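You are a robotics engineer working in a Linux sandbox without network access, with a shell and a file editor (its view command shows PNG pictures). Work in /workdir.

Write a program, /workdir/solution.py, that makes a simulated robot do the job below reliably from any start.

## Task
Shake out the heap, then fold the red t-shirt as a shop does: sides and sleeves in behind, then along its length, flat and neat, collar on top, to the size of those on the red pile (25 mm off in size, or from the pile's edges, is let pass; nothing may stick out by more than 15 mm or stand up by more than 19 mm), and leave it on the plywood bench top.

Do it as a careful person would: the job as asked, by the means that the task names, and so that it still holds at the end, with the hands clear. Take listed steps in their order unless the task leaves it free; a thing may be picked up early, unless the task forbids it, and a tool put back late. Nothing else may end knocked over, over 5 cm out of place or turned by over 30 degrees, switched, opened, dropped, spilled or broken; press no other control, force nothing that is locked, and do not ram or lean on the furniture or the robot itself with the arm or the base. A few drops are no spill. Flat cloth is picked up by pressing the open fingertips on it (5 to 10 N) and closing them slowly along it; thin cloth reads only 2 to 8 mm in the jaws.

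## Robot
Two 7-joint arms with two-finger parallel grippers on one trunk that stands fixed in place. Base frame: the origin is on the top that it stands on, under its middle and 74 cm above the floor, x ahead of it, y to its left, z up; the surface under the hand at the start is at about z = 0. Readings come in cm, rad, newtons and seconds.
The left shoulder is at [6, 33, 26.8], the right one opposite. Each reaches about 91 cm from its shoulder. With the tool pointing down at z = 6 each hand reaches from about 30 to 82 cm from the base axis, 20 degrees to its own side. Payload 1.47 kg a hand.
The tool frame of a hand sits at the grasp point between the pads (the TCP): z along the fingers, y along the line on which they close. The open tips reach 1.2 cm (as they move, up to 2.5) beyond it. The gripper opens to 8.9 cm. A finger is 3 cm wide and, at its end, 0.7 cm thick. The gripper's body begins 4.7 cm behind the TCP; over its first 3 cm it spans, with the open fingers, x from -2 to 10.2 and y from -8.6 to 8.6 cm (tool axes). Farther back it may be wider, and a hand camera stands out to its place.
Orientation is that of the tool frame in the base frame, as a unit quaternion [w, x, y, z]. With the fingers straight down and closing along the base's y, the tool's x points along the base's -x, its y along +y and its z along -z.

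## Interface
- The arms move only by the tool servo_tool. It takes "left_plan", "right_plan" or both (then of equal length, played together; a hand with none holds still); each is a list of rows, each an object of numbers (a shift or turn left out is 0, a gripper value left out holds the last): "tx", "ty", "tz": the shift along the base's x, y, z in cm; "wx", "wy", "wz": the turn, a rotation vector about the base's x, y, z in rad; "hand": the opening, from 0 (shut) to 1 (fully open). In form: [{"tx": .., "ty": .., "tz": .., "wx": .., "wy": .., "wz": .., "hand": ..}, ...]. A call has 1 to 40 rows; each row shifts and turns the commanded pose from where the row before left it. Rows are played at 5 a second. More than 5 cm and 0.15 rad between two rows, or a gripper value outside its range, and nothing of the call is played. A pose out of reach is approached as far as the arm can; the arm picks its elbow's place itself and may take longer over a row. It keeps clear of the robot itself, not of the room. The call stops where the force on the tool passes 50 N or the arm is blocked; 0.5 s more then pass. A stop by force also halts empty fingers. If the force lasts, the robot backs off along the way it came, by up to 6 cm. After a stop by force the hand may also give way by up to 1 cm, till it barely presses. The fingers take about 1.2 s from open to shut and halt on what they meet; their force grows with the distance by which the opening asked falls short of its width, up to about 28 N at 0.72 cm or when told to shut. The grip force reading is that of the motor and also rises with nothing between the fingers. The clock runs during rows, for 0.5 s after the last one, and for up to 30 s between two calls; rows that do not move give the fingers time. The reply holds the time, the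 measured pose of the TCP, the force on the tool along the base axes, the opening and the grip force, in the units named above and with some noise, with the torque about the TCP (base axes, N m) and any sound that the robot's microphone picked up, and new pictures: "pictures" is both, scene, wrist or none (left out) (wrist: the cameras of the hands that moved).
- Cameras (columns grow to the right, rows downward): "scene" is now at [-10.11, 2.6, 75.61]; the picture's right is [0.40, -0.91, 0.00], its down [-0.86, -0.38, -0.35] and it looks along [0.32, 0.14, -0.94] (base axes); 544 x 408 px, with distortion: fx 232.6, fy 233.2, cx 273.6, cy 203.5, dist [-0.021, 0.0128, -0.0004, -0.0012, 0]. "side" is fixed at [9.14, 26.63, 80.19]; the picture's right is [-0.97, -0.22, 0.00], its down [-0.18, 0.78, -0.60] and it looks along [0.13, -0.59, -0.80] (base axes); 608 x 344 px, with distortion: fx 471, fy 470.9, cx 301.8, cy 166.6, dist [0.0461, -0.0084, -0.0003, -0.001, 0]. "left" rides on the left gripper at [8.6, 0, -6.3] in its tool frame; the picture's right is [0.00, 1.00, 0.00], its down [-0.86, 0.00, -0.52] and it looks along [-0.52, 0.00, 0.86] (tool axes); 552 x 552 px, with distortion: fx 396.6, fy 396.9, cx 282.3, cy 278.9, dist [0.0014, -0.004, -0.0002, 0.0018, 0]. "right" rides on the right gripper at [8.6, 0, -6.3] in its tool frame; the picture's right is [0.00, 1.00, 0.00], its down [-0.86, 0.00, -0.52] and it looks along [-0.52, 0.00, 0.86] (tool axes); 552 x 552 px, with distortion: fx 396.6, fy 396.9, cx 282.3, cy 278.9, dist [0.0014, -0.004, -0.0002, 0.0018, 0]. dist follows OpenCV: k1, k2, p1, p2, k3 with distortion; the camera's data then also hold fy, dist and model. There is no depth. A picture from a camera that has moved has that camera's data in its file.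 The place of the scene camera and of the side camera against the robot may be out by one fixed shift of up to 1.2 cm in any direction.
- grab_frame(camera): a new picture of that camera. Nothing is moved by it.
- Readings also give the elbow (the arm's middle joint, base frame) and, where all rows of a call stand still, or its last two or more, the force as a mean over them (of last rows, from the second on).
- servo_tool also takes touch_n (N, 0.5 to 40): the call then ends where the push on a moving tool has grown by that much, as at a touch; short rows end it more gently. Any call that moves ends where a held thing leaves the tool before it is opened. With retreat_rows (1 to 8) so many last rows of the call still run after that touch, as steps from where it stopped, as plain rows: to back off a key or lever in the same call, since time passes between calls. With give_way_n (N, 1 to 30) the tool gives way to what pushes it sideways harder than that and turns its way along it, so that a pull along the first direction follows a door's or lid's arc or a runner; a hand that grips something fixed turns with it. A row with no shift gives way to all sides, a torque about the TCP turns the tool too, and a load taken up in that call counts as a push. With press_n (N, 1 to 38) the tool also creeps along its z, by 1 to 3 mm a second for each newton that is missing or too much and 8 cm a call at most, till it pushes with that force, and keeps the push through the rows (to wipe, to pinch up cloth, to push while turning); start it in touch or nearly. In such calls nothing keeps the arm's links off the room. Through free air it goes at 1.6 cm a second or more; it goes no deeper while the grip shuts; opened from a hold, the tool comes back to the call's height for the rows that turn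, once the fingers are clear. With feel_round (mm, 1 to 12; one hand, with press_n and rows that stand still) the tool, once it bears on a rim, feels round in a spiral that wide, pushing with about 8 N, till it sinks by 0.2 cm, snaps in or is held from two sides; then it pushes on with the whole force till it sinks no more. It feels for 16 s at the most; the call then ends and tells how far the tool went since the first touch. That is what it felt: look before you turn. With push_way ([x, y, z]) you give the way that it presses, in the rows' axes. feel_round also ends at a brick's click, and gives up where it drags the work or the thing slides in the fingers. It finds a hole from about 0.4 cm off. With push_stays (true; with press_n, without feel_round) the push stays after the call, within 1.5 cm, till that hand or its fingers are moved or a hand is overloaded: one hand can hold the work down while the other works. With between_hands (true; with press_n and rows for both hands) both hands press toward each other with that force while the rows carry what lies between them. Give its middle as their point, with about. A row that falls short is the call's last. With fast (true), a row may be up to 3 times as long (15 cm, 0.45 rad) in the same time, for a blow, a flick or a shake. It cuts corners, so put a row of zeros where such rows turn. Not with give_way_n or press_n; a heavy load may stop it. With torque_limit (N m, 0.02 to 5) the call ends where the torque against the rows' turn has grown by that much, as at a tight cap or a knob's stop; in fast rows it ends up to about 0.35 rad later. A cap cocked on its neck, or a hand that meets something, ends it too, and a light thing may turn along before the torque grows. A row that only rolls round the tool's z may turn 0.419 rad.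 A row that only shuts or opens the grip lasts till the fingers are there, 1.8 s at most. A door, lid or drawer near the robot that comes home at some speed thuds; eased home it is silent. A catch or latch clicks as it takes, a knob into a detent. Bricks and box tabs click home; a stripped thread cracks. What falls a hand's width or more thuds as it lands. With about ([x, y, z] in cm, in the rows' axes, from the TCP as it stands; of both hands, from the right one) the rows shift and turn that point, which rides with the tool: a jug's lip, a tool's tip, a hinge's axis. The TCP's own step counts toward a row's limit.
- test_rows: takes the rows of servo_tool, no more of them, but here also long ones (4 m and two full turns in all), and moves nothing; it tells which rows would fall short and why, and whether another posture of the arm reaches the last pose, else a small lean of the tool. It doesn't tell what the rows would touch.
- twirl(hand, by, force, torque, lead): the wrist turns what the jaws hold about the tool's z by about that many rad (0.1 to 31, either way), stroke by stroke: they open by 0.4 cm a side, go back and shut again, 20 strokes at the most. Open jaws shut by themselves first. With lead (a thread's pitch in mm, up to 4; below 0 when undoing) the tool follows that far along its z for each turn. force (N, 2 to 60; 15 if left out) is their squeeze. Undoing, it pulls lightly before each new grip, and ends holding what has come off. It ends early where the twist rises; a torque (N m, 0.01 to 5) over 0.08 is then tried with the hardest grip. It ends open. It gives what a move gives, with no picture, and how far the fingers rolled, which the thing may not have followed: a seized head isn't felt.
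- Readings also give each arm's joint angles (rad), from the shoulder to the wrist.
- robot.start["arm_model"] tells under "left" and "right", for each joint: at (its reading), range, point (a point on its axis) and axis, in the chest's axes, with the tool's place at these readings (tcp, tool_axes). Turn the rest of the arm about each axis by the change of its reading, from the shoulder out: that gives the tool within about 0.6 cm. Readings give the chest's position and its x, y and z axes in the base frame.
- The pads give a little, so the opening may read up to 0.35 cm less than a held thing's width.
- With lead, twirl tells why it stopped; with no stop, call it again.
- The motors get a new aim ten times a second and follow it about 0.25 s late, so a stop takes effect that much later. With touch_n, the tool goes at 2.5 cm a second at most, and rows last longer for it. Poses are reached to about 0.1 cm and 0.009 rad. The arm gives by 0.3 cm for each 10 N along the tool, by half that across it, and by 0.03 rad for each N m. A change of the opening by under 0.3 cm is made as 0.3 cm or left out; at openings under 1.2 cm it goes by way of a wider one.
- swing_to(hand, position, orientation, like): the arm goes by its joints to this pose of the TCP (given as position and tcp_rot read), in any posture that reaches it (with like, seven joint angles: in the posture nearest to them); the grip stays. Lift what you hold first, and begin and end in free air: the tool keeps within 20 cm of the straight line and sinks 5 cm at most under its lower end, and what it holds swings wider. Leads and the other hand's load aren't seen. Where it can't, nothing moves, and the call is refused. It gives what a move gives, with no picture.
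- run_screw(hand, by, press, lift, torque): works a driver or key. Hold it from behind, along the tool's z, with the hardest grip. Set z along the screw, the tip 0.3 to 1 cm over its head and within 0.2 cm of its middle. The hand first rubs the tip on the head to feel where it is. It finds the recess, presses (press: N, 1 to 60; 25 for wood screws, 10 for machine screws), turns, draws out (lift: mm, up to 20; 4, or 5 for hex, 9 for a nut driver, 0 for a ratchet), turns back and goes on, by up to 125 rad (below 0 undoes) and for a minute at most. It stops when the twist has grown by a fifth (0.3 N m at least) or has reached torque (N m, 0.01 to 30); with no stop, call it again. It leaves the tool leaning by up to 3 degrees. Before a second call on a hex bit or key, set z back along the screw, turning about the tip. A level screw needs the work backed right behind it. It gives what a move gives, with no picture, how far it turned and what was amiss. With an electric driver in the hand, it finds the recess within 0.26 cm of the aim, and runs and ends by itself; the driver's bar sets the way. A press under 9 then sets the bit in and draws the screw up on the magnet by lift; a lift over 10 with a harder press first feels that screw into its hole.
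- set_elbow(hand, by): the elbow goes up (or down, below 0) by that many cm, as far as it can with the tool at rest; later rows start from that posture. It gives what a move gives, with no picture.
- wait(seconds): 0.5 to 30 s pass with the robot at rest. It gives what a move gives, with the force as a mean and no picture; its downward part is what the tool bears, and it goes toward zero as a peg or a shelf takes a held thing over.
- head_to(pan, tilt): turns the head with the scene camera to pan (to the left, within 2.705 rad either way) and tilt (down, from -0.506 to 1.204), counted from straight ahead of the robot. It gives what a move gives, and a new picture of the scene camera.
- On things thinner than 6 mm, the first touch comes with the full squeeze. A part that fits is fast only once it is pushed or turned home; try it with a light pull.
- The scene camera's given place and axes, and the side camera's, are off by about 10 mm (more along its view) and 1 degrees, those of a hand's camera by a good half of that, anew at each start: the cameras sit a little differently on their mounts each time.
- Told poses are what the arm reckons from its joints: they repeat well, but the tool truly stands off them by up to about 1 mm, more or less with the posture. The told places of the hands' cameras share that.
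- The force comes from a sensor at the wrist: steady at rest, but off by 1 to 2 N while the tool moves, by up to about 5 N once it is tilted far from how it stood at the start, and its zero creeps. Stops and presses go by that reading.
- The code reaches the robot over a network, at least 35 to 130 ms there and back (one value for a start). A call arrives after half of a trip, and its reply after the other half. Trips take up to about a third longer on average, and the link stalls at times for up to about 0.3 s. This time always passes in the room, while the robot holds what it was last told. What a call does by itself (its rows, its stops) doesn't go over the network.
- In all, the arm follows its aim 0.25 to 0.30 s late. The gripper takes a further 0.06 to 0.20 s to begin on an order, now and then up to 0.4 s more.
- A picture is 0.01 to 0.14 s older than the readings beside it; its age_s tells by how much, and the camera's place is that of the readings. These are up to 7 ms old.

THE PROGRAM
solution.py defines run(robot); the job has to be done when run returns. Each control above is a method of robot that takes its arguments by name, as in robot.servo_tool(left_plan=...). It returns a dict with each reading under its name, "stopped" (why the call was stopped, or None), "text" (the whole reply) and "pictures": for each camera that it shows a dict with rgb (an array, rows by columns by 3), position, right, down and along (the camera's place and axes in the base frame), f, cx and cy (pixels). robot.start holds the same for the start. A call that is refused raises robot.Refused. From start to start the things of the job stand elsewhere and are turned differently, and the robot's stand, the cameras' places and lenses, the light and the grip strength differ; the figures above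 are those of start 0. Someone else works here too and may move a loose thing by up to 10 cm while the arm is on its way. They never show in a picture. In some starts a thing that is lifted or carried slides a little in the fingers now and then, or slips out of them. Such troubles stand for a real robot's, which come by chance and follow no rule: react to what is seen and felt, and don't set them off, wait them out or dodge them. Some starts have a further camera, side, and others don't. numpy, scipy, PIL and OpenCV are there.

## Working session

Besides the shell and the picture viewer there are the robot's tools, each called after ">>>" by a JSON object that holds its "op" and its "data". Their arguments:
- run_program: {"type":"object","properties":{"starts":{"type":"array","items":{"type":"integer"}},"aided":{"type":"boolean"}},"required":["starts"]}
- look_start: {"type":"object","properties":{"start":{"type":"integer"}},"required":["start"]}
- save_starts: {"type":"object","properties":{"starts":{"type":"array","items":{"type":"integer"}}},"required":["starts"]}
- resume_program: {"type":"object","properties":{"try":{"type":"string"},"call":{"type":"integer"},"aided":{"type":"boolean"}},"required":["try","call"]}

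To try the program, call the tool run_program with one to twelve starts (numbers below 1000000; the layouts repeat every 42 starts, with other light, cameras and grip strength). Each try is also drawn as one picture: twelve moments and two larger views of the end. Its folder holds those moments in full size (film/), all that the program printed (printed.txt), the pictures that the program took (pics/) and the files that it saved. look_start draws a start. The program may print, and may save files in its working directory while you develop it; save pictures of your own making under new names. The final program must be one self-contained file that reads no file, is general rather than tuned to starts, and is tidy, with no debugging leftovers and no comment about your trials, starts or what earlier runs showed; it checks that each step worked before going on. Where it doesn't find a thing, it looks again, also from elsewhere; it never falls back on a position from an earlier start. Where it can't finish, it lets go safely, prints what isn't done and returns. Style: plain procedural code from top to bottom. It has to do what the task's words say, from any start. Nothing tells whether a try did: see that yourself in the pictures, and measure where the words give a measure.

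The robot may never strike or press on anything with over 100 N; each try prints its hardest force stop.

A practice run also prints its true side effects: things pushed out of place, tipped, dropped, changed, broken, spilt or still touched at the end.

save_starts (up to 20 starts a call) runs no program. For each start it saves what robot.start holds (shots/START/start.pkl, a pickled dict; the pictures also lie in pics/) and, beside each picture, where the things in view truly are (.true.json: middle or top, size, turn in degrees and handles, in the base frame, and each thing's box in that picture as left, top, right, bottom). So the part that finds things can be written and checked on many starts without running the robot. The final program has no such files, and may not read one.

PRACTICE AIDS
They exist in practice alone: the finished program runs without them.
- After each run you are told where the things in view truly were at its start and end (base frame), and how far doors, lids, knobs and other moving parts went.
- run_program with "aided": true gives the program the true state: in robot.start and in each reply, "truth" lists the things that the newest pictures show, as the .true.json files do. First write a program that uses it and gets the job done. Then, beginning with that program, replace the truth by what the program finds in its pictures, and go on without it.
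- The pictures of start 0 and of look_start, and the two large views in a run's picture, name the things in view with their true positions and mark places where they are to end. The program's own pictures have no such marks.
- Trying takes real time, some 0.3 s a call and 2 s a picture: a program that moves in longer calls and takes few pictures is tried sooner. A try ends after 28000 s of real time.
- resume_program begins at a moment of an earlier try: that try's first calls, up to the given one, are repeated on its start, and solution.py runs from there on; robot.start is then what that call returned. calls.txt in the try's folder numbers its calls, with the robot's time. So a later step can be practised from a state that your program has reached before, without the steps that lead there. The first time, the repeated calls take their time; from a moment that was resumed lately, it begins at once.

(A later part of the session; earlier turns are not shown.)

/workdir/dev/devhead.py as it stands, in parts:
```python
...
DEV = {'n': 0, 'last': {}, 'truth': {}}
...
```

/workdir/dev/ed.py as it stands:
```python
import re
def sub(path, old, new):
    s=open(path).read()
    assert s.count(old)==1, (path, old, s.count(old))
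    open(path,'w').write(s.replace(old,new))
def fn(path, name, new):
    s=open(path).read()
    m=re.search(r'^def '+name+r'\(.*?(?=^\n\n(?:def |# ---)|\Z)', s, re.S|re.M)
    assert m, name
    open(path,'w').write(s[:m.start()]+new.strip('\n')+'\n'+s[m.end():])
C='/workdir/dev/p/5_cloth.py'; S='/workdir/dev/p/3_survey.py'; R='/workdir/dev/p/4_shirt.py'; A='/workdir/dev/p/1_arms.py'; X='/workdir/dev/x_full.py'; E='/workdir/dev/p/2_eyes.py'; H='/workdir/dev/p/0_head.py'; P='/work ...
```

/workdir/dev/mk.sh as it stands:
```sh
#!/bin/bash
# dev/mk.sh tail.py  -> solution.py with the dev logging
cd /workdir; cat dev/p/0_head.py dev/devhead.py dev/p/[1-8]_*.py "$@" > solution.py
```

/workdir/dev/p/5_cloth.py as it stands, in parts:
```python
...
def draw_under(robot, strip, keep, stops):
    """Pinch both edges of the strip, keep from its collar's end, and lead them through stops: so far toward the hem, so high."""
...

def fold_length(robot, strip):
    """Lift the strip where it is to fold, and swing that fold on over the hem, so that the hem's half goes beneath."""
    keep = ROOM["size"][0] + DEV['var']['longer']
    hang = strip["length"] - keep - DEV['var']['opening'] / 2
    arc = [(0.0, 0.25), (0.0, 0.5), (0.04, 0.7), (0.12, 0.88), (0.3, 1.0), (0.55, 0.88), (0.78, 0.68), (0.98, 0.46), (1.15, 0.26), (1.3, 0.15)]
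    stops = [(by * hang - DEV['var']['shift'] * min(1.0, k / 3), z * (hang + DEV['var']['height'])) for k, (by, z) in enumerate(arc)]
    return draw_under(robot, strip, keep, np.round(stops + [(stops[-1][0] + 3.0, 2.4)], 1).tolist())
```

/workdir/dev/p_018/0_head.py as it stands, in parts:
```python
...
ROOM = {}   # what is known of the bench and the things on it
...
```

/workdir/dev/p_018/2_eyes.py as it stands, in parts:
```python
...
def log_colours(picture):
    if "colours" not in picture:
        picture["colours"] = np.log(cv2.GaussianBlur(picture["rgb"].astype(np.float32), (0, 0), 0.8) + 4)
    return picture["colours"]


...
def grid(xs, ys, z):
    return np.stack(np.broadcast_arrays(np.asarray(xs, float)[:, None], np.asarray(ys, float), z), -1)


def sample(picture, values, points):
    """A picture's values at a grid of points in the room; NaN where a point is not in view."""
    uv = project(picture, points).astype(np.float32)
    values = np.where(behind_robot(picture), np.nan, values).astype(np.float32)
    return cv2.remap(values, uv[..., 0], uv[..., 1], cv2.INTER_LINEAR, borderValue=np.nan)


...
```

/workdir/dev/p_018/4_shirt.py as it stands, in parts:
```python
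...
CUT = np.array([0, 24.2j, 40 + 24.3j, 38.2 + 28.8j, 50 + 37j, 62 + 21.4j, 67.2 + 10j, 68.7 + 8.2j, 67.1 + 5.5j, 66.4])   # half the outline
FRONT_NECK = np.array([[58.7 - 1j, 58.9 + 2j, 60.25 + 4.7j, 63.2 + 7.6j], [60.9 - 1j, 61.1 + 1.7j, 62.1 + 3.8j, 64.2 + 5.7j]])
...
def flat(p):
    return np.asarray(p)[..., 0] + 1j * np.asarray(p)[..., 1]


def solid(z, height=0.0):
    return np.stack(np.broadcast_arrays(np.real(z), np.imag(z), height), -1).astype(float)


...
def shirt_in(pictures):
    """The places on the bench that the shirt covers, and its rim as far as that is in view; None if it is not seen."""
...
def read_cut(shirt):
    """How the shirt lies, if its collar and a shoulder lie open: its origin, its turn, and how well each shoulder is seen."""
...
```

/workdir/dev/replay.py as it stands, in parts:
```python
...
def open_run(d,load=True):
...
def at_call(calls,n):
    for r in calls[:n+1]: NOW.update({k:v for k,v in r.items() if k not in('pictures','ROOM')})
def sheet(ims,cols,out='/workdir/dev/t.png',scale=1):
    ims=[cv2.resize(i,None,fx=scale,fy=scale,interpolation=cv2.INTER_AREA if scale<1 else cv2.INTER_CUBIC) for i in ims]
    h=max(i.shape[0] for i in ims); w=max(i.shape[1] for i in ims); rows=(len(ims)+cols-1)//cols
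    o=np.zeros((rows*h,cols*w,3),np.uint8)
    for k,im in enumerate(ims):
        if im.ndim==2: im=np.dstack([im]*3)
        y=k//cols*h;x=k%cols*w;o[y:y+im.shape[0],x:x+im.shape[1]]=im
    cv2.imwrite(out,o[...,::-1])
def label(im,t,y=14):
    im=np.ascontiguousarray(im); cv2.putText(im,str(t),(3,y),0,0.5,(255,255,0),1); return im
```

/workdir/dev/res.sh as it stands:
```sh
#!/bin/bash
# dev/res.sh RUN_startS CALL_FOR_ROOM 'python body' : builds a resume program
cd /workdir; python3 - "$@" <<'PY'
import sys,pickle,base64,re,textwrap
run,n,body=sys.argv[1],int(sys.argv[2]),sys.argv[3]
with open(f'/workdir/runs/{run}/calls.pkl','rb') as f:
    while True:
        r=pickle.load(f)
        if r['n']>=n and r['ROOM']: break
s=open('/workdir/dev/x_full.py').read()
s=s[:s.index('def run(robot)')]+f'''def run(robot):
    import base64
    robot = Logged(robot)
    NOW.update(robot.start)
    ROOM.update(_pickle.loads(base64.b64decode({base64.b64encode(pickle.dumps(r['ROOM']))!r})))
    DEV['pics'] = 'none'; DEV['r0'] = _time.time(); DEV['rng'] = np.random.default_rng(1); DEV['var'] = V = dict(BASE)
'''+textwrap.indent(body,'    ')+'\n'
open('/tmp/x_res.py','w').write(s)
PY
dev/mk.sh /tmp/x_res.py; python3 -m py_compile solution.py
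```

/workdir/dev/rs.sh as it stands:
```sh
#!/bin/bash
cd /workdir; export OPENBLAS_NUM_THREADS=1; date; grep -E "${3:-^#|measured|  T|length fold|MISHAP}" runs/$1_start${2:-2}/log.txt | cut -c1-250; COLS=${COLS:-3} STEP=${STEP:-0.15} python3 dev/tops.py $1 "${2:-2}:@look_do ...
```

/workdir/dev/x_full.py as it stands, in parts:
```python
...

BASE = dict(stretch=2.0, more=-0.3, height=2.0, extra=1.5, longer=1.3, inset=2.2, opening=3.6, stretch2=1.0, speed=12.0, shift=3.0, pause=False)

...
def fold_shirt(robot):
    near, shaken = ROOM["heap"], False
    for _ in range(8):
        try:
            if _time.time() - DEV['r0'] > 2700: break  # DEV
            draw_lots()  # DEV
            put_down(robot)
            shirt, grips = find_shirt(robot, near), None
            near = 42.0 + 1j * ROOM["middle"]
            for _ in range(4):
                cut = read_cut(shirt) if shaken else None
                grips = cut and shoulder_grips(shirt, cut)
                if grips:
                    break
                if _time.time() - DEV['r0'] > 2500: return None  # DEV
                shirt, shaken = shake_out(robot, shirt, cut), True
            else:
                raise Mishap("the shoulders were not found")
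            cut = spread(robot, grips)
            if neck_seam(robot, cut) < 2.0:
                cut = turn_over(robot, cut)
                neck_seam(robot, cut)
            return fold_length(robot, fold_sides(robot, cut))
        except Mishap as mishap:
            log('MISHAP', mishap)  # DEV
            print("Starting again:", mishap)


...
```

View /workdir/dev/t.png

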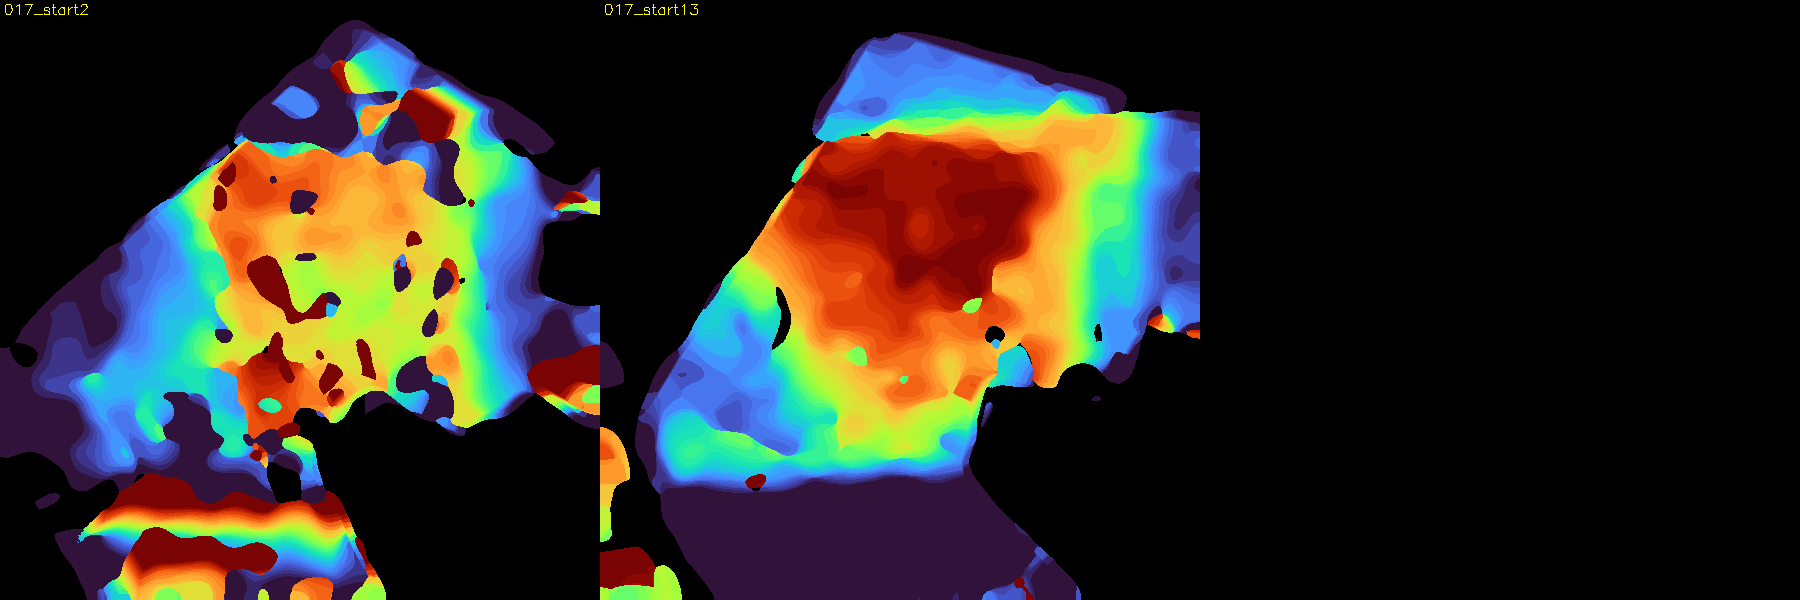

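```bash
cd /workdir; export OPENBLAS_NUM_THREADS=1; cat > /tmp/e.py <<'EOF'
exec(open('dev/ed.py').read())
fn(C,'fold_length','''def fold_length(robot, strip):
    """Lift the strip where it is to fold, and swing that fold on over the hem, so that the hem's half goes beneath."""
    keep = ROOM["size"][0] + DEV['var']['longer']
    hang = strip["length"] - keep - DEV['var']['opening'] / 2
    h, s = hang + DEV['var']['height'], DEV['var']['shift']
    stops = [(-0.6 * s, 0.6 * h), (-s, h - 2.0), (7.0 - s, h), (15.0 - s, h - 0.5), (hang + 9.0 - s, 4.5), (hang + 13.0 - s, 2.4)]
    return draw_under(robot, strip, keep, np.round(stops, 1).tolist())
''')
sub(X,"height=2.0, extra=1.5, longer=1.3,","height=-3.5, extra=1.5, longer=1.5,")
sub(X,"speed=12.0, shift=3.0","speed=9.0, shift=8.0")
EOF
python3 /tmp/e.py; dev/res.sh 017_start2 60 "fold_length(robot, fold_sides(robot, ROOM['cut']))"
```

```text
(no output)
```

>>> {"op": "resume_program", "data": {"try": "017_start2", "call": 54, "aided": true}}

```text
start 2: the program ran to its end; ended at 208 s after 10 calls; force stops 0; side effects: shirt basket was pushed out of place; picture: runs/021_start2/film.png
truly, at the start (base frame, cm): plywood bench top top [34.0, -27.0, 0.0], turned -90.0 degrees; red t-shirt middle [19.4, -11.6, 4.6], its own corners (two of the hem, then the upper outer ends) [[29.2, -15.9, 0.2], [26.0, -14.0, 0.2], [29.0, -7.7, 3.0], [28.9, -9.0, 0.4]], the middle of its top edge [13.5, -9.5, 7.9], 12% lying open; washing basket middle [33.4, 15.3, 4.3], turned 176.0 degrees; folded red t-shirt middle [16.5, -68.6, 3.7], turned -83.0 degrees; folded red t-shirt middle [18.0, -67.3, 1.7], turned -86.0 degrees; shirt board middle [17.2, -68.1, 0.4], turned -84.0 degrees
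truly, at the end (base frame, cm): plywood bench top top [34.0, -27.0, 0.0], turned -90.0 degrees; red t-shirt middle [41.3, -21.3, 1.4], its own corners (two of the hem, then the upper outer ends) [[34.6, -17.5, 0.2], [48.4, -12.8, 0.2], [37.4, -11.2, 0.3], [44.9, -12.4, 0.8]], the middle of its top edge [38.9, -2.5, 0.2], 32% lying open
```

```bash
cd /workdir; dev/rs.sh 021
```

```text
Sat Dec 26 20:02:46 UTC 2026
#0 [    0 cpu 0.3] 168.2 start   
    T [[32.4, -39.0, 0.9], [54.5, -31.3, 1.7], [46.6, 21.4, 1.4], [23.1, 11.6, 0.1]] neck [51.6, 27.1, 0.2] open 0.69 top 4.9 box  
#1 [    9 cpu 0.3] 172.1 12rows pinch<lift_by_fold<fold_sides   
#2 [   31 cpu 0.3] 175.4 4rows pinch<lift_by_fold<fold_sides   
#3 [   70 cpu 0.7] 180.4 20rows carry<fold_sides   
#4 [   94 cpu 0.7] 183.9 10rows carry<fold_sides   
#5 [  124 cpu 0.8] 187.6 11rows carry<fold_sides   
#6 [  141 cpu 0.9] 190.7 12rows look_down<find_shirt<fold_sides   
    T [[33.3, -35.4, 0.2], [46.9, -31.7, 0.2], [35.9, 20.7, 0.1], [47.8, 19.2, 0.5]] neck [39.6, 32.3, 0.2] open 0.53 top 2.9 box [[27.1, 30.7, 1.3], [27.0, -34.9, 0.5], [55.6, -32.2, 1.3], [54.2, 32.1, 1.0]] 
  measured [67.6 27.5  1.2] turn 90.0 spreads [[-1.6, -0.5, 1.0, 1.7], [-1.3, -0.6, 0.9, 1.0], [-0.3, -0.3, 0.7, 1.2], [-0.4, -0.0, 0.8, 0.8]]
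  length fold left (41.2-4.4j) [[-4.8, 14.7], [-8.0, 22.6], [-1.0, 24.6], [7.0, 24.1], [29.1, 4.5], [33.1, 2.4]]
#7 [  146 cpu 1.0] 193.2 9rows pinch<draw_under<fold_length   
#8 [  202 cpu 1.0] 199.5 4rows pinch<draw_under<fold_length   
#9 [  237 cpu 1.1] 203.1 10rows carry<draw_under<fold_length   
#10 [  251 cpu 1.2] 207.8 16rows look_down<find_shirt<draw_under   
    T [[34.6, -17.5, 0.2], [48.4, -12.8, 0.2], [37.4, -11.2, 0.3], [44.9, -12.4, 0.8]] neck [38.9, -2.5, 0.2] open 0.32 top 4.6 box [[24.8, -5.7, 0.7], [27.9, -37.5, 1.2], [56.1, -37.1, 0.6], [56.0, -2.7, 0.1]] 
  measured [37.8 30.6  1.2] turn 92.9 spreads [[-2.7, -1.3, 1.3, 2.0], [-0.5, -0.4, 0.2, 0.3], [-1.1, -0.8, 0.9, 1.2], [-1.4, -1.2, 0.2, 0.3]]
```

View /workdir/dev/t.png

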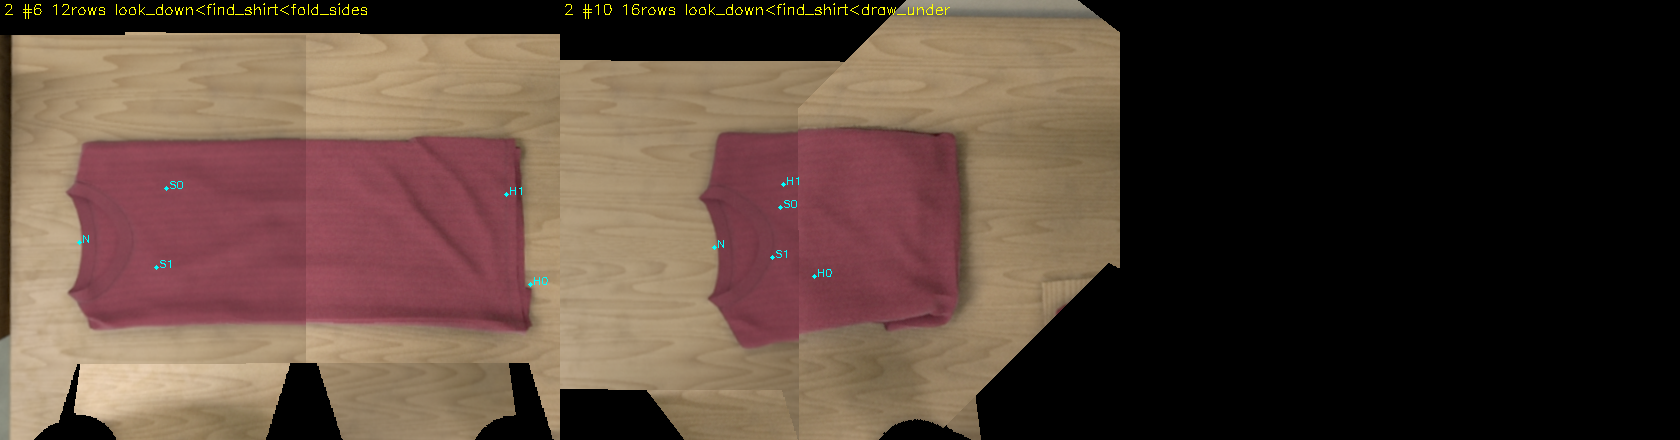

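```bash
cd /workdir; for d in runs/017_start*; do echo "== $d"; grep -E "  grip|  length [0-9]|cuts|shoulders|spread |neck [0-9]|MISHAP|measured|pick_up" $d/log.txt | sed -E 's/^#([0-9]+) \[[^]]*\] ([0-9.]+) .*pinch<pick_up.*/P#\1@\2/' | sed -E 's/^ +//; s/np.float64//g; s/grip //; s/fits.*hem/hem/' | cut -c1-70 | tr '\n' '|' | sed 's/|P#[0-9]*@[0-9.]*|P#/\nP#/g; s/|P#/\nP#/g' ; echo; done
```

```text
== runs/017_start0
P#24@60.5
P#26@65.0|left H1 1.9|right S0 7.3|length 74.0|cuts [(45, [0.0, 0.78])]
P#41@130.1|right S0 0.9|left H1 3.3|length 73.3|cuts [(85, [0.88, 1.0]), (61, [0.86, 0.87]), (53, [0.32, 0.86]), (42, |shoulders [(6.8, 0), (7.8, 0), (0.1, 0), (-0.7, 0)] {1: (0.88074895417|length 33.4|#61 [ 3127 cpu 11.5] 210.7 12rows look_at<take_trailing<spread   |#62 [ 3148 cpu 11.6] 213.4 10rows pinch<take_trailing<spread   |#63 [ 3200 cpu 11.6] 219.7 4rows pinch<take_trailing<spread   |right H1 7.7|length 63.5|#68 [ 3366 cpu 12.5] 236.7 12rows look_down<find_shirt<spread   |spread (45.5-34.6j) 81.5 hem [5.2 5.5 5.7 5.9 6.  6.2]|neck 0.0 true front True|measured [67.5 24.5  4.7] turn 92.8 spreads [[-1.7, -1.1, 3.8, 4.4], [|measured [39.2 26.7  3.3] turn 99.9 spreads [[-2.1, -1.4, 0.5, 0.9], [|
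== runs/017_start1
P#24@60.3
P#26@65.6|left H0 2.7|right S1 2.0|length 77.1|cuts [(48, [0.76, 0.0]), (44, [0.03, 0.98])]
P#41@127.8|right S1 2.1|left H0 1.7|length 78.8|cuts [(126, [0.94, 0.98]), (71, [0.94, 0.78]), (61, [0.68, 0.95]), (48|shoulders [(7.6, 0), (7.1, 0), (0.3, 0), (-0.8, 0)] {1: (0.94468242838|length 34.1|#61 [ 3146 cpu 11.8] 210.6 12rows look_at<take_trailing<spread   |#62 [ 3168 cpu 11.8] 213.3 6rows pinch<take_trailing<spread   |#63 [ 3198 cpu 11.9] 216.5 4rows pinch<take_trailing<spread   |right H0 6.5|length 61.8|#68 [ 3375 cpu 12.8] 234.3 12rows look_down<find_shirt<spread   |#69 [ 3378 cpu 12.9] 235.9 1rows look_down<find_shirt<spread   |spread (50.4-38.6j) 87.4 hem [0.2 0.3 0.5 0.5 0.6 0.7 0.8]|neck 0.0 true front False|MISHAP the shirt slipped out of a hand|
== runs/017_start11
P#24@57.9
P#25@61.2|left S1 2.3|right H0 0.6|length 76.6|cuts [(100, [0.99, 0.86]), (53, [0.78, 0.73]), (34, [0.0, 0.83])]|shoulders [(0.4, 0), (-0.7, 0), (7.8, 0), (7.2, 0)] {1: (0.98747879656|length 37.6|#46 [ 1775 cpu 7.7] 145.0 12rows look_at<take_trailing<spread   |#47 [ 1829 cpu 7.8] 147.9 11rows pinch<take_trailing<spread   |#48 [ 1929 cpu 7.9] 154.2 4rows pinch<take_trailing<spread   |left H0 5.8|#50 [ 2147 cpu 8.2] 162.5 24rows draw_taut<spread<fold_shirt stopped i|MISHAP a move stopped in row 20 (right hand): the held thing left the |cuts [(41, [0.76, 0.0]), (35, [0.11, 0.98]), (29, [0.87, 0.02])]
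P#54@174.4
P#55@180.6|right S1 9.2|left H1 10.5|length 70.4|cuts [(38, [0.45, 0.99])]|
== runs/017_start13
P#24@60.8
P#26@66.5|left H0 2.8|right S1 2.3|length 78.0|cuts [(95, [0.9, 0.91]), (67, [0.75, 0.84])]|shoulders [(7.3, 0), (7.1, 0), (0.2, 0), (-0.7, 0)] {1: (0.89974636681|length 37.1|#47 [ 1618 cpu 7.6] 149.3 12rows look_at<take_trailing<spread   |#48 [ 1658 cpu 7.6] 152.0 6rows pinch<take_trailing<spread   |#49 [ 1704 cpu 7.7] 154.7 4rows pinch<take_trailing<spread   |right H0 6.6|length 57.5|#54 [ 2084 cpu 8.8] 172.0 13rows look_down<find_shirt<spread   |#55 [ 2088 cpu 8.8] 173.7 1rows look_down<find_shirt<spread   |spread (50.8-41.4j) 86.6 hem [5.2 5.2 5.4 5.3 5.3 5.4]|neck 0.0 true front False|spread (54.7-35.8j) 91.1 hem [3.  3.2 3.3 3.5 3.6 3.9]|neck 0.0 true front True|measured [67.2 26.8  1.4] turn 89.2 spreads [[-2.2, -1.3, 0.8, 1.3], [|measured [37.9 29.   0.7] turn 93.3 spreads [[-3.1, -2.4, 0.3, 0.6], [|
== runs/017_start17
P#24@57.5
P#26@62.6|left S1 10.1|right H0 3.7|length 70.0|cuts [(74, [0.86, 0.09]), (53, [0.77, 0.65]), (34, [0.0, 0.79])]|shoulders [(19.0, 0), (19.9, 0), (0.3, 0), (-0.9, 0)] {1: (0.857707451|length 31.8|#45 [ 1788 cpu 7.5] 145.5 10rows look_at<take_trailing<spread   |#46 [ 1813 cpu 7.5] 146.9 set_elbow pinch<take_trailing<spread   |#47 [ 1855 cpu 7.6] 149.8 7rows pinch<take_trailing<spread   |#48 [ 1935 cpu 7.6] 152.6 4rows pinch<take_trailing<spread   |right H1 12.6|length 64.2|#53 [ 2387 cpu 8.6] 168.1 set_elbow look_down<find_shirt<spread   |#54 [ 2466 cpu 8.7] 173.5 16rows look_down<find_shirt<spread   |spread (74.3-30.3j) 108.9 hem [2.9 2.2 2.2 2.  2.  2.  2. ]|neck 0.0 true front False|spread (58.4-33.8j) 94.4 hem []|MISHAP the shirt does not lie spread out|
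== runs/017_start2
P#25@60.4
P#27@66.6|left S1 3.5|right H0 2.8|length 74.4|cuts [(87, [0.99, 0.71]), (53, [0.78, 0.85]), (49, [0.59, 0.8]), (35, |shoulders [(15.0, 0), (26.2, 0), (0.2, 0), (-0.9, 0)] {1: (0.993126077|length 35.4|#46 [ 1837 cpu 7.6] 144.1 12rows look_at<take_trailing<spread   |#47 [ 1864 cpu 7.7] 146.1 6rows pinch<take_trailing<spread   |#48 [ 1967 cpu 7.7] 149.9 4rows pinch<take_trailing<spread   |right H1 6.3|length 57.2|#53 [ 2421 cpu 8.8] 166.2 12rows look_down<find_shirt<spread   |spread (55.2-38.7j) 92.5 hem [0.9 1.  0.8 0.8 0.9 0.7]|neck 0.0 true front True|measured [67.9 26.2  1.2] turn 90.0 spreads [[-1.6, -0.6, 1.1, 1.4], [|measured [37.1 26.4  1.6] turn 90.8 spreads [[-1.3, -0.5, 1.1, 1.5], [|
== runs/017_start21
P#25@60.7
P#26@64.2|left H0 2.6|right S1 6.7|length 70.9|cuts [(46, [0.76, 0.75]), (34, [0.78, 0.0])]
P#39@122.0|right S1 1.0|left S0 1.2|length 67.5|cuts [(58, [0.7, 0.82]), (49, [0.78, 0.81]), (48, [0.54, 0.95]), (46, 
P#54@185.1|left H0 2.2|right S1 7.1|length 72.8|cuts [(56, [0.82, 0.79]), (55, [0.73, 0.93]), (48, [0.63, 0.9])]|
== runs/017_start23
P#24@53.8
P#26@61.0|left H0 4.5|right S1 1.8|length 74.4|cuts [(117, [0.98, 0.99]), (71, [0.91, 0.88]), (59, [0.55, 0.9])]|shoulders [(8.4, 0), (2.7, 0), (56.8, 0), (61.9, 0)] {1: (0.9830482930|length 31.8|#45 [ 1401 cpu 7.2] 133.3 set_elbow look_at<take_trailing<spread   |#46 [ 1477 cpu 7.3] 136.1 8rows look_at<take_trailing<spread   |#48 [ 1578 cpu 7.4] 142.6 7rows pinch<take_trailing<spread   |#49 [ 1681 cpu 7.5] 148.8 4rows pinch<take_trailing<spread   |left H1 3.5|length 58.9|MISHAP the shirt slipped out of a hand|cuts [(34, [0.0, 0.76]), (28, [0.94, 0.01])]
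P#56@170.6|left H0 4.3|right S1 7.6|length 74.3|cuts [(75, [0.0, 0.89]), (55, [0.58, 0.8]), (35, [0.77, 0.0])]|shoulders [(30.8, 0), (16.0, 0), (83.9, 0), (83.2, 0)] {1: (0.00442409|
== runs/017_start25
P#24@56.6
P#25@59.8|left S0 7.4|right S1 4.9|length 52.2|cuts [(44, [0.83, 0.84]), (40, [0.92, 0.42]), (35, [0.77, 0.0])]
P#39@113.6|left H0 3.3|right S1 1.6|length 74.0|cuts [(45, [0.98, 0.52]), (41, [0.34, 0.98]), (32, [0.0, 0.78])]|
== runs/017_start3
P#24@59.0
P#26@64.0|left H0 5.7|right S0 13.9|length 54.9|cuts [(59, [0.34, 0.81]), (36, [0.76, 0.0])]
P#41@121.6|right H0 2.3|left S1 3.4|length 61.8|cuts [(41, [0.98, 0.37])]
P#54@178.4|left S1 2.0|right H0 1.4|length 78.7|cuts [(92, [0.88, 0.83]), (55, [0.79, 0.91]), (44, [0.5, 0.8])]|shoulders [(8.5, 0), (15.4, 0), (0.2, 0), (-0.6, 0)] {1: (0.8763987286|length 37.4|#74 [ 3650 cpu 15.0] 255.5 12rows look_at<take_trailing<spread   |#75 [ 3662 cpu 15.0] 257.7 7rows pinch<take_trailing<spread   |#76 [ 3700 cpu 15.1] 263.9 4rows pinch<take_trailing<spread   |right H1 7.7|length 54.7|#81 [ 3824 cpu 15.8] 279.6 12rows look_down<find_shirt<spread   |spread (42-38.1j) 82.7 hem []|MISHAP the shirt does not lie spread out|
== runs/017_start5
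P#24@56.4
P#26@62.5|MISHAP the fingers did not catch the shirt
P#29@73.5|left S1 5.9|right H0 3.4|length 66.3|cuts []
P#42@129.1|right H0 1.8|left S1 9.6|length 71.7|cuts []|
== runs/017_start6
P#24@59.2
P#25@61.7|MISHAP the fingers did not catch the shirt
P#28@70.1
P#29@72.5|left S1 6.8|right H0 1.3|length 70.3|cuts [(39, [0.81, 0.01])]
P#43@133.2|left S1 4.8|MISHAP the shirt's end was not caught|cuts [(45, [0.9, 0.36]), (37, [0.27, 0.91]), (33, [0.84, 0.0])]|
```

```bash
cd /workdir; export OPENBLAS_NUM_THREADS=1; cat dev/tops.py; for d in runs/017_start*; do echo -n "${d##*start}:"; grep -E "^#.*look_down<find_shirt<shake_out" $d/log.txt | sed -E 's/^#([0-9]+) .*/\1/' | tr '\n' ','; echo -n " "; done
```

```text
"""python3 dev/tops.py RUN 'start:call,call ...' | start:@tagpart  -> top views"""
exec(open('/workdir/dev/replay.py').read())
def top(r,xr=(10,76),yr=None,step=0.2,z=0.5,cams=('left','right')):
    ps=[p for c,p in r['pictures'].items() if c in cams]
    c=r['T']['centre'][1] if r['T'] else np.mean([p['position'][1] for p in ps])
    yr=yr or (c+42,c-42)
    pts=grid(np.arange(xr[1],xr[0],-step),np.arange(yr[0],yr[1],-step),z)
    L=np.array([np.dstack([sample(p,p['rgb'][...,k].astype(np.float32),pts) for k in range(3)]) for p in ps])
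    d=np.array([np.linalg.norm(pts-np.array(p['position']),axis=-1) for p in ps])+1e3*np.isnan(L[...,0])
    im=np.nan_to_num(np.take_along_axis(L,d.argmin(0)[None,...,None],0)[0]); im=np.ascontiguousarray((255*(im/255)**0.7).astype(np.uint8))
    if r['T']:
        for nm,q in zip(['H0','H1','S1','S0','N'],r['T']['own_corners']+[r['T']['neck']]):
            u=(int((yr[0]-q[1])/step),int((xr[1]-q[0])/step)); cv2.circle(im,u,2,(0,255,255),-1); cv2.putText(im,nm,(u[0]+3,u[1]),0,0.35,(0,255,255),1)
    return im
if __name__=='__main__':
    run_=sys.argv[1]; ims=[]
    for a in sys.argv[2].split():
        s,w=a.split(':'); calls=open_run(f'{run_}_start{s}')
        ns=[r['n'] for r in calls if w[1:] in r['tag'] and ('left' in r['pictures'] or 'right' in r['pictures'])] if w[0]=='@' else [int(x) for x in w.split(',')]
        if w[0]=='@': ns=ns[int(os.environ.get('SKIP',0)):]
        for n in ns:
            r=calls[n]; at_call(calls,n)
            if os.environ.get('CAM'): ims+=[label(r['pictures'][c]['rgb'],f'{s} #{n} {c} {r["tag"]}') for c in os.environ['CAM'].split(',') if c in r['pictures']]
            else: ims.append(label(top(r,step=float(os.environ.get('STEP',0.2))),f'{s} #{n} {r["tag"]}'))
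    sheet(ims,int(os.environ.get('COLS',4)),scale=float(os.environ.get('SC',1)))
0:38,39,53,54, 1:38,39,53,54, 11:37,38,66,67, 13:38,39, 17:38, 2:39, 21:37,51,52,66,67, 23:37,38,67,68, 25:36,37,50, 3:38,39,52,66,67, 5:40,54, 6:40,41, 
```

```bash
cd /workdir; export OPENBLAS_NUM_THREADS=1; COLS=5 STEP=0.22 python3 dev/tops.py 017 '0:38,53 1:38,53 11:37,66 13:38 17:38 2:39 21:37,51,66 23:37,67 25:36,50 3:38,52,66 5:40,54 6:40'
```

```text
(no output)
```

View /workdir/dev/t.png

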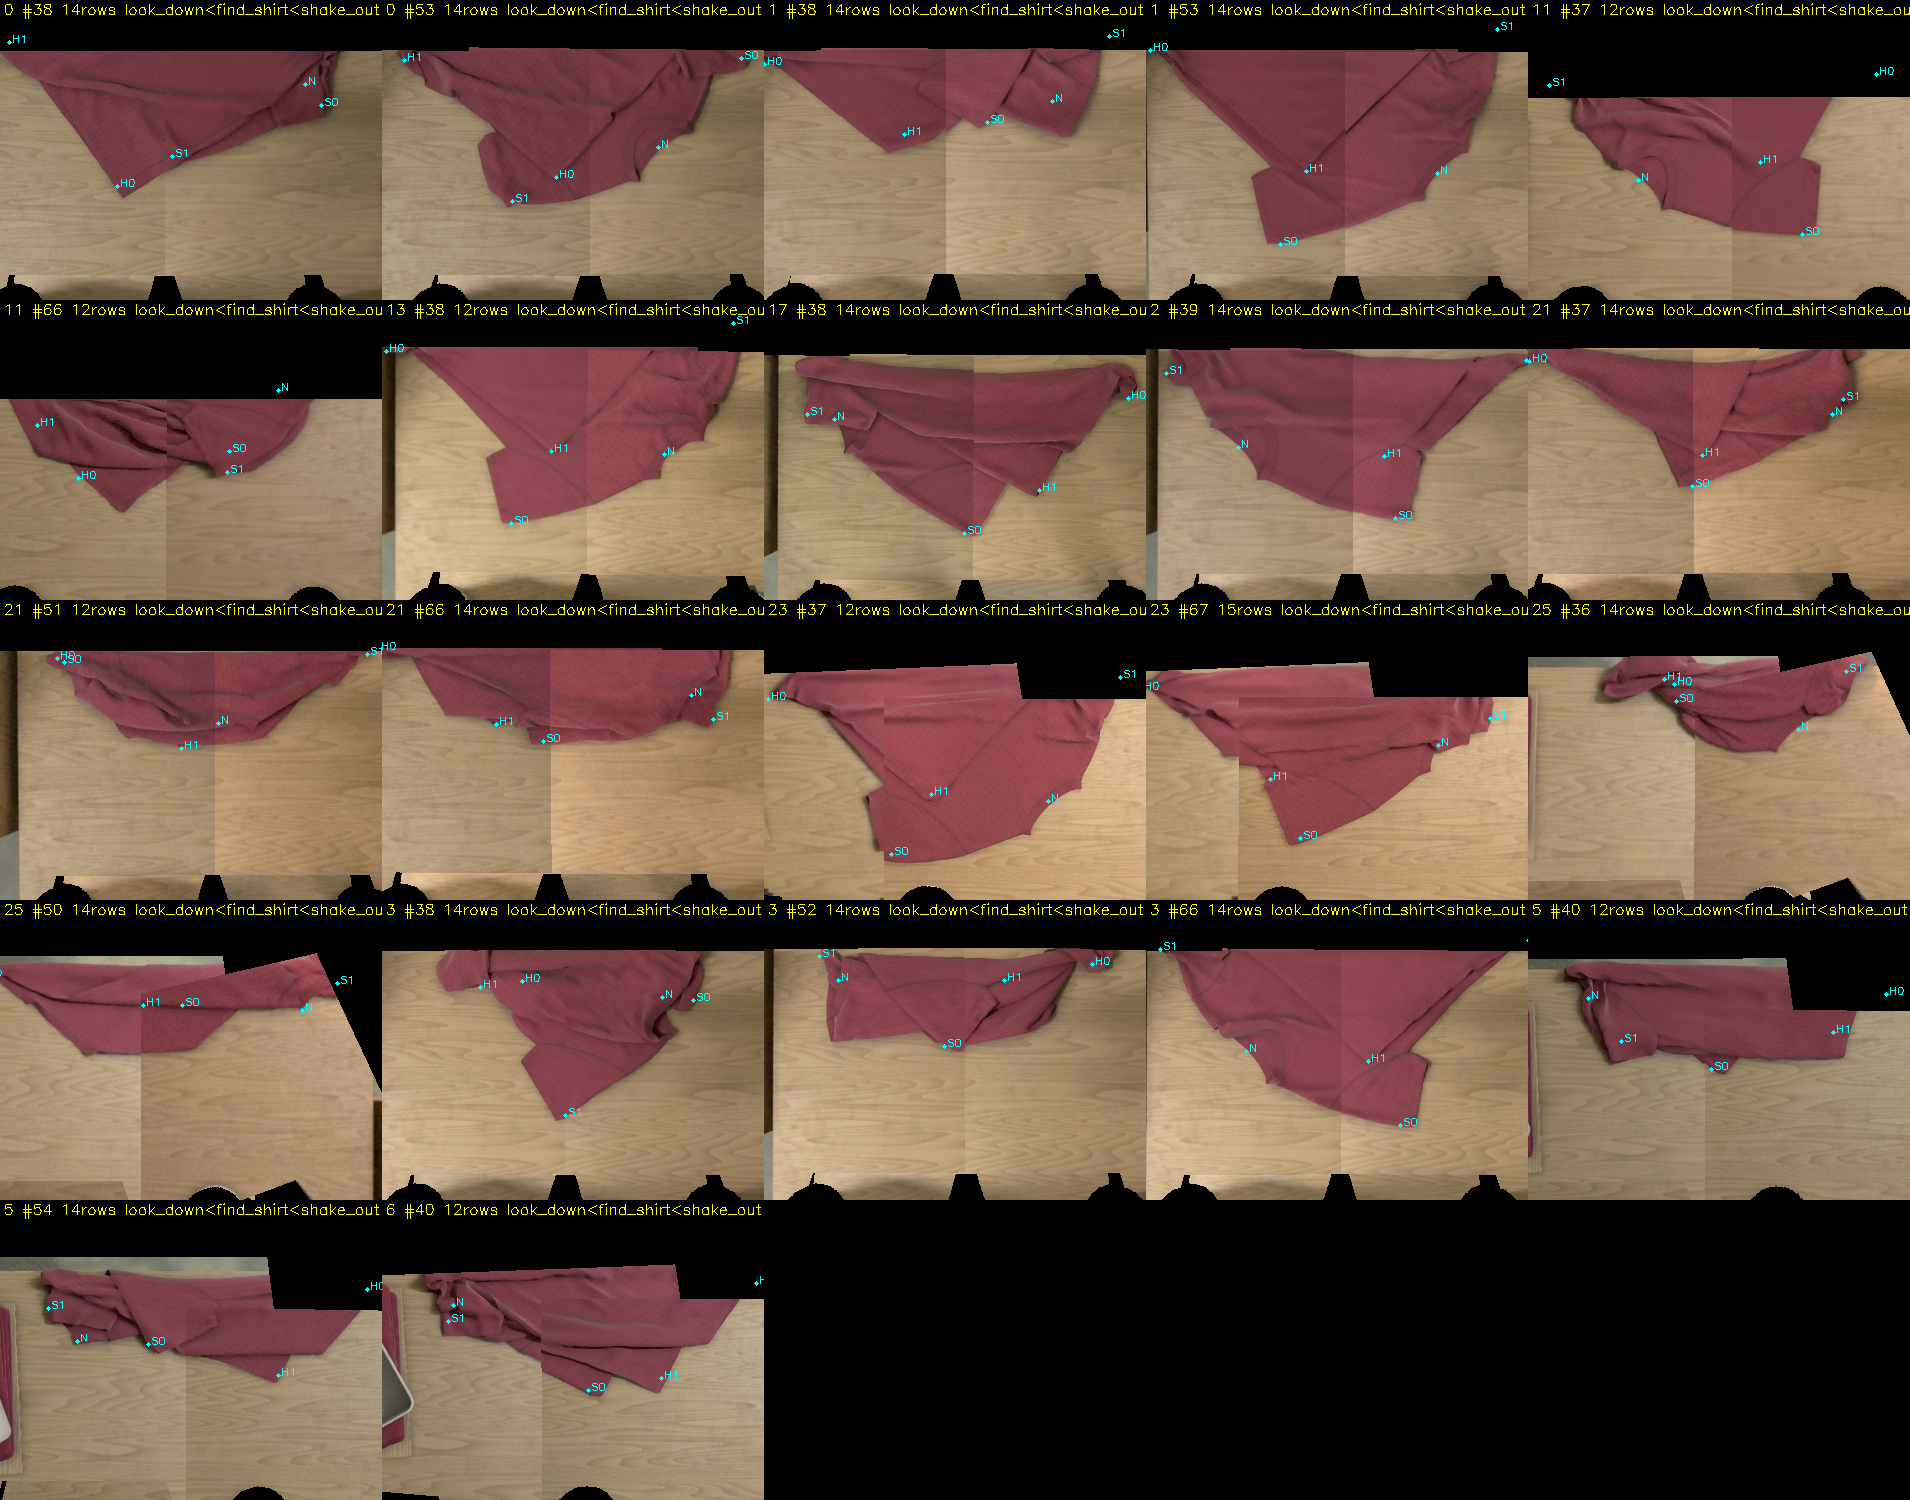

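```bash
cd /workdir; export OPENBLAS_NUM_THREADS=1; for d in runs/017_start*; do echo -n "${d##*start}:"; grep -E "^#.*(look_down<find_shirt<(spread|turn_over))" $d/log.txt | sed -E 's/^#([0-9]+) .*/\1/' | tr '\n' ','; echo -n " neck "; grep -E "^#.*rows look_at<neck" $d/log.txt | sed -E 's/^#([0-9]+) .*/\1/' | tr '\n' ','; echo; done; COLS=4 CAM=left,right SC=0.9 python3 dev/tops.py 017 '0:@look_at<neck 1:@look_at<neck 13:@look_at<neck 17:@look_at<neck 2:@look_at<neck'; cp dev/t.png dev/t_a.png
```

```text
0:68, neck 69,
1:68,69, neck 70,
11: neck 
13:54,55,61,62, neck 56,63,
17:53,54,61, neck 56,
2:53, neck 54,
21: neck 
23: neck 
25: neck 
3:81, neck 
5: neck 
6: neck 
```

View /workdir/dev/t_a.png

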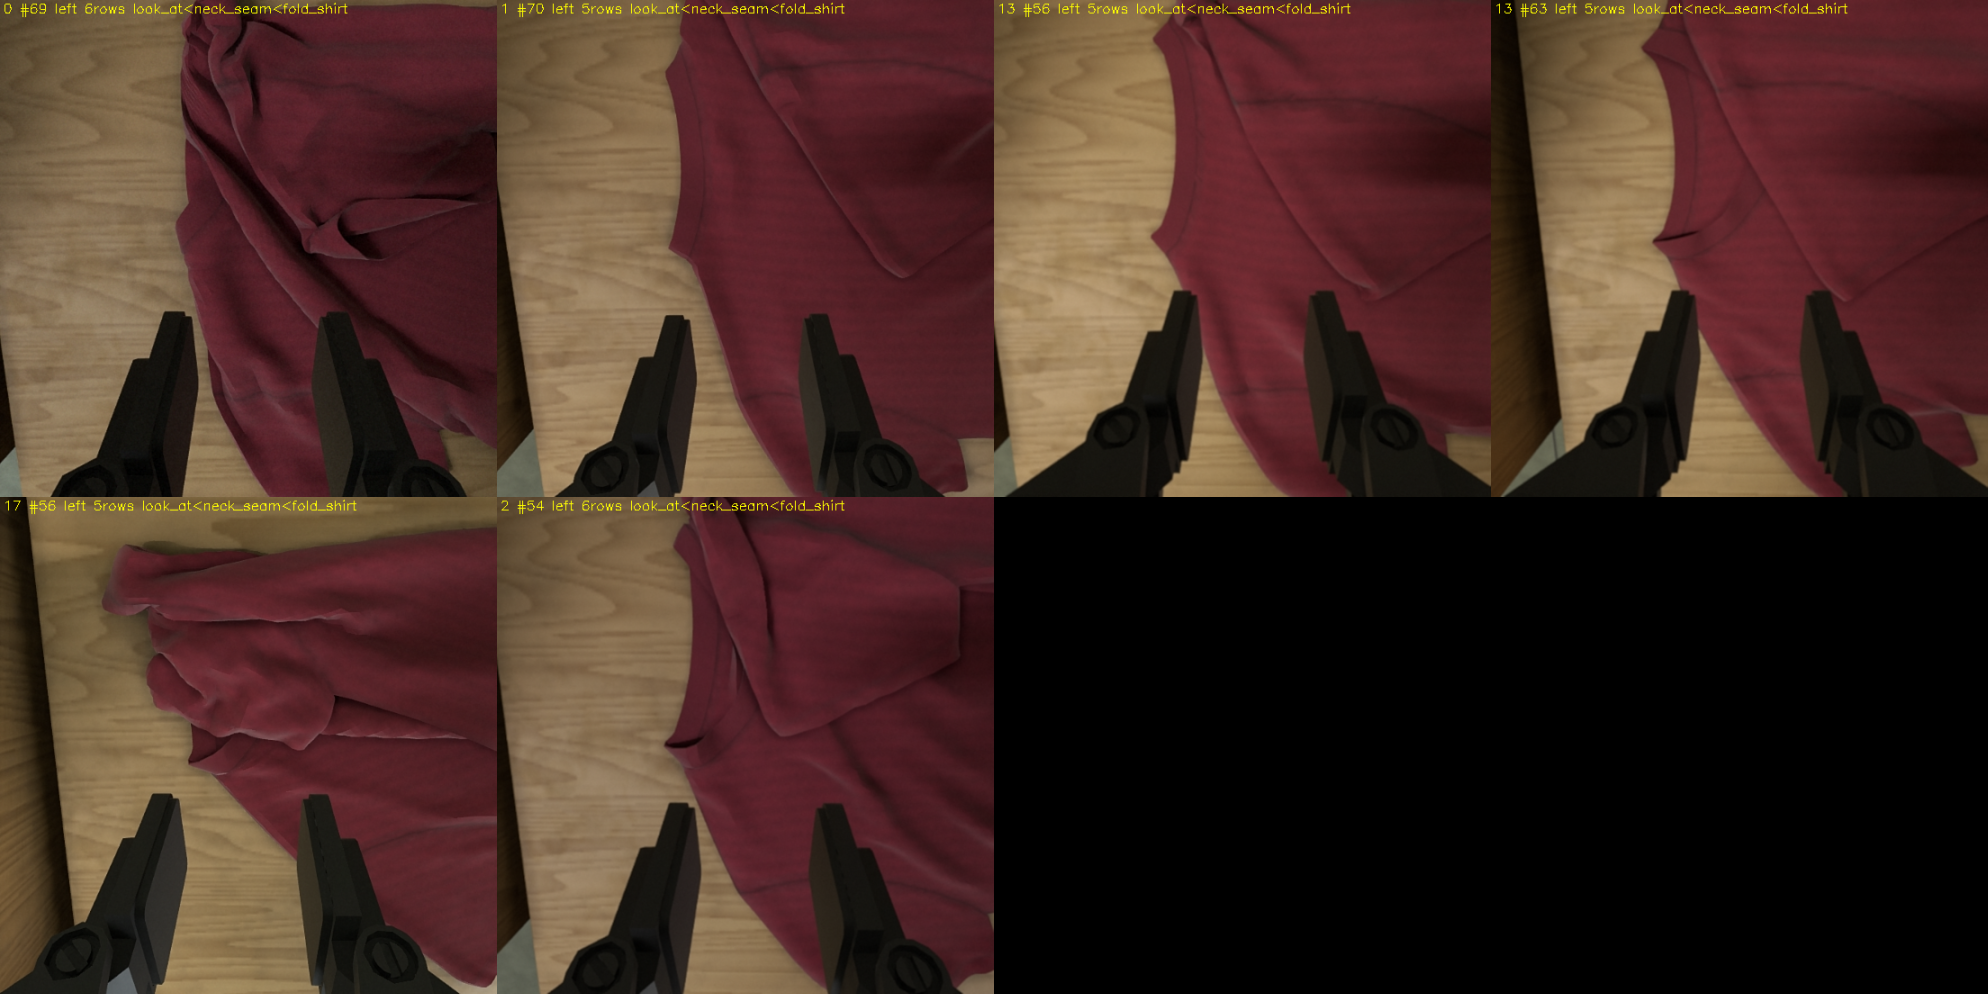

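```bash
cd /workdir; export OPENBLAS_NUM_THREADS=1; cat > dev/neck.py <<'EOF'
exec(open('/workdir/dev/replay.py').read())
log=lambda *a:None
def front_up(T):
    c=np.array(T['own_corners']); return np.cross(c[1]-c[0],np.array(T['neck'])-c[:2].mean(0))[2]>0
def crop(p,origin,turn,side=1,step=0.08):
    z=flat(grid(np.arange(71,52,-step),side*np.arange(-13,16,step),0))
    g=sample(p,log_colours(p)[...,0],solid(origin+turn*z,0.5))
    g=np.nan_to_num(g,nan=np.nanmedian(g)); d=g-cv2.GaussianBlur(g,(0,0),1.0/step)
    im=np.dstack([np.clip(128+900*d,0,255).astype(np.uint8)]*3)
    for q in list(FRONT_NECK.ravel())+list(CUT[-5:]):
        cv2.circle(im,(int((q.imag+13)/step),int((71-q.real)/step)),2,(255,0,0),-1)
    return im
ims=[]
for s,n in [(0,69),(1,70),(13,56),(13,63),(2,54)]:
    calls=open_run(f'017_start{s}'); r=calls[n]; at_call(calls,n)
    cut=next(c['ROOM']['cut'] for c in calls[n+1:] if c['ROOM'] and 'cut' in c['ROOM'])
    p=r['pictures']['left']; ims.append(label(crop(p,cut['origin'],cut['turn']),f'{s} #{n} {front_up(r["T"])}'))
for s,n in [(0,53),(1,53),(11,37),(13,38),(2,39),(23,37),(3,66)]:
    calls=open_run(f'017_start{s}'); r=calls[n]; at_call(calls,n)
    sh=shirt_in(list(r['pictures'].values())); cut=read_cut(sh)
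    nk=cut['origin']+62*cut['turn']
    p=min(r['pictures'].values(),key=lambda p:abs(flat(p['position'])-nk)); ims.append(label(crop(p,cut['origin'],cut['turn']),f'{s} #{n} {front_up(r["T"])}'))
sheet(ims,4)
EOF
python3 dev/neck.py
```

```text
(no output)
```

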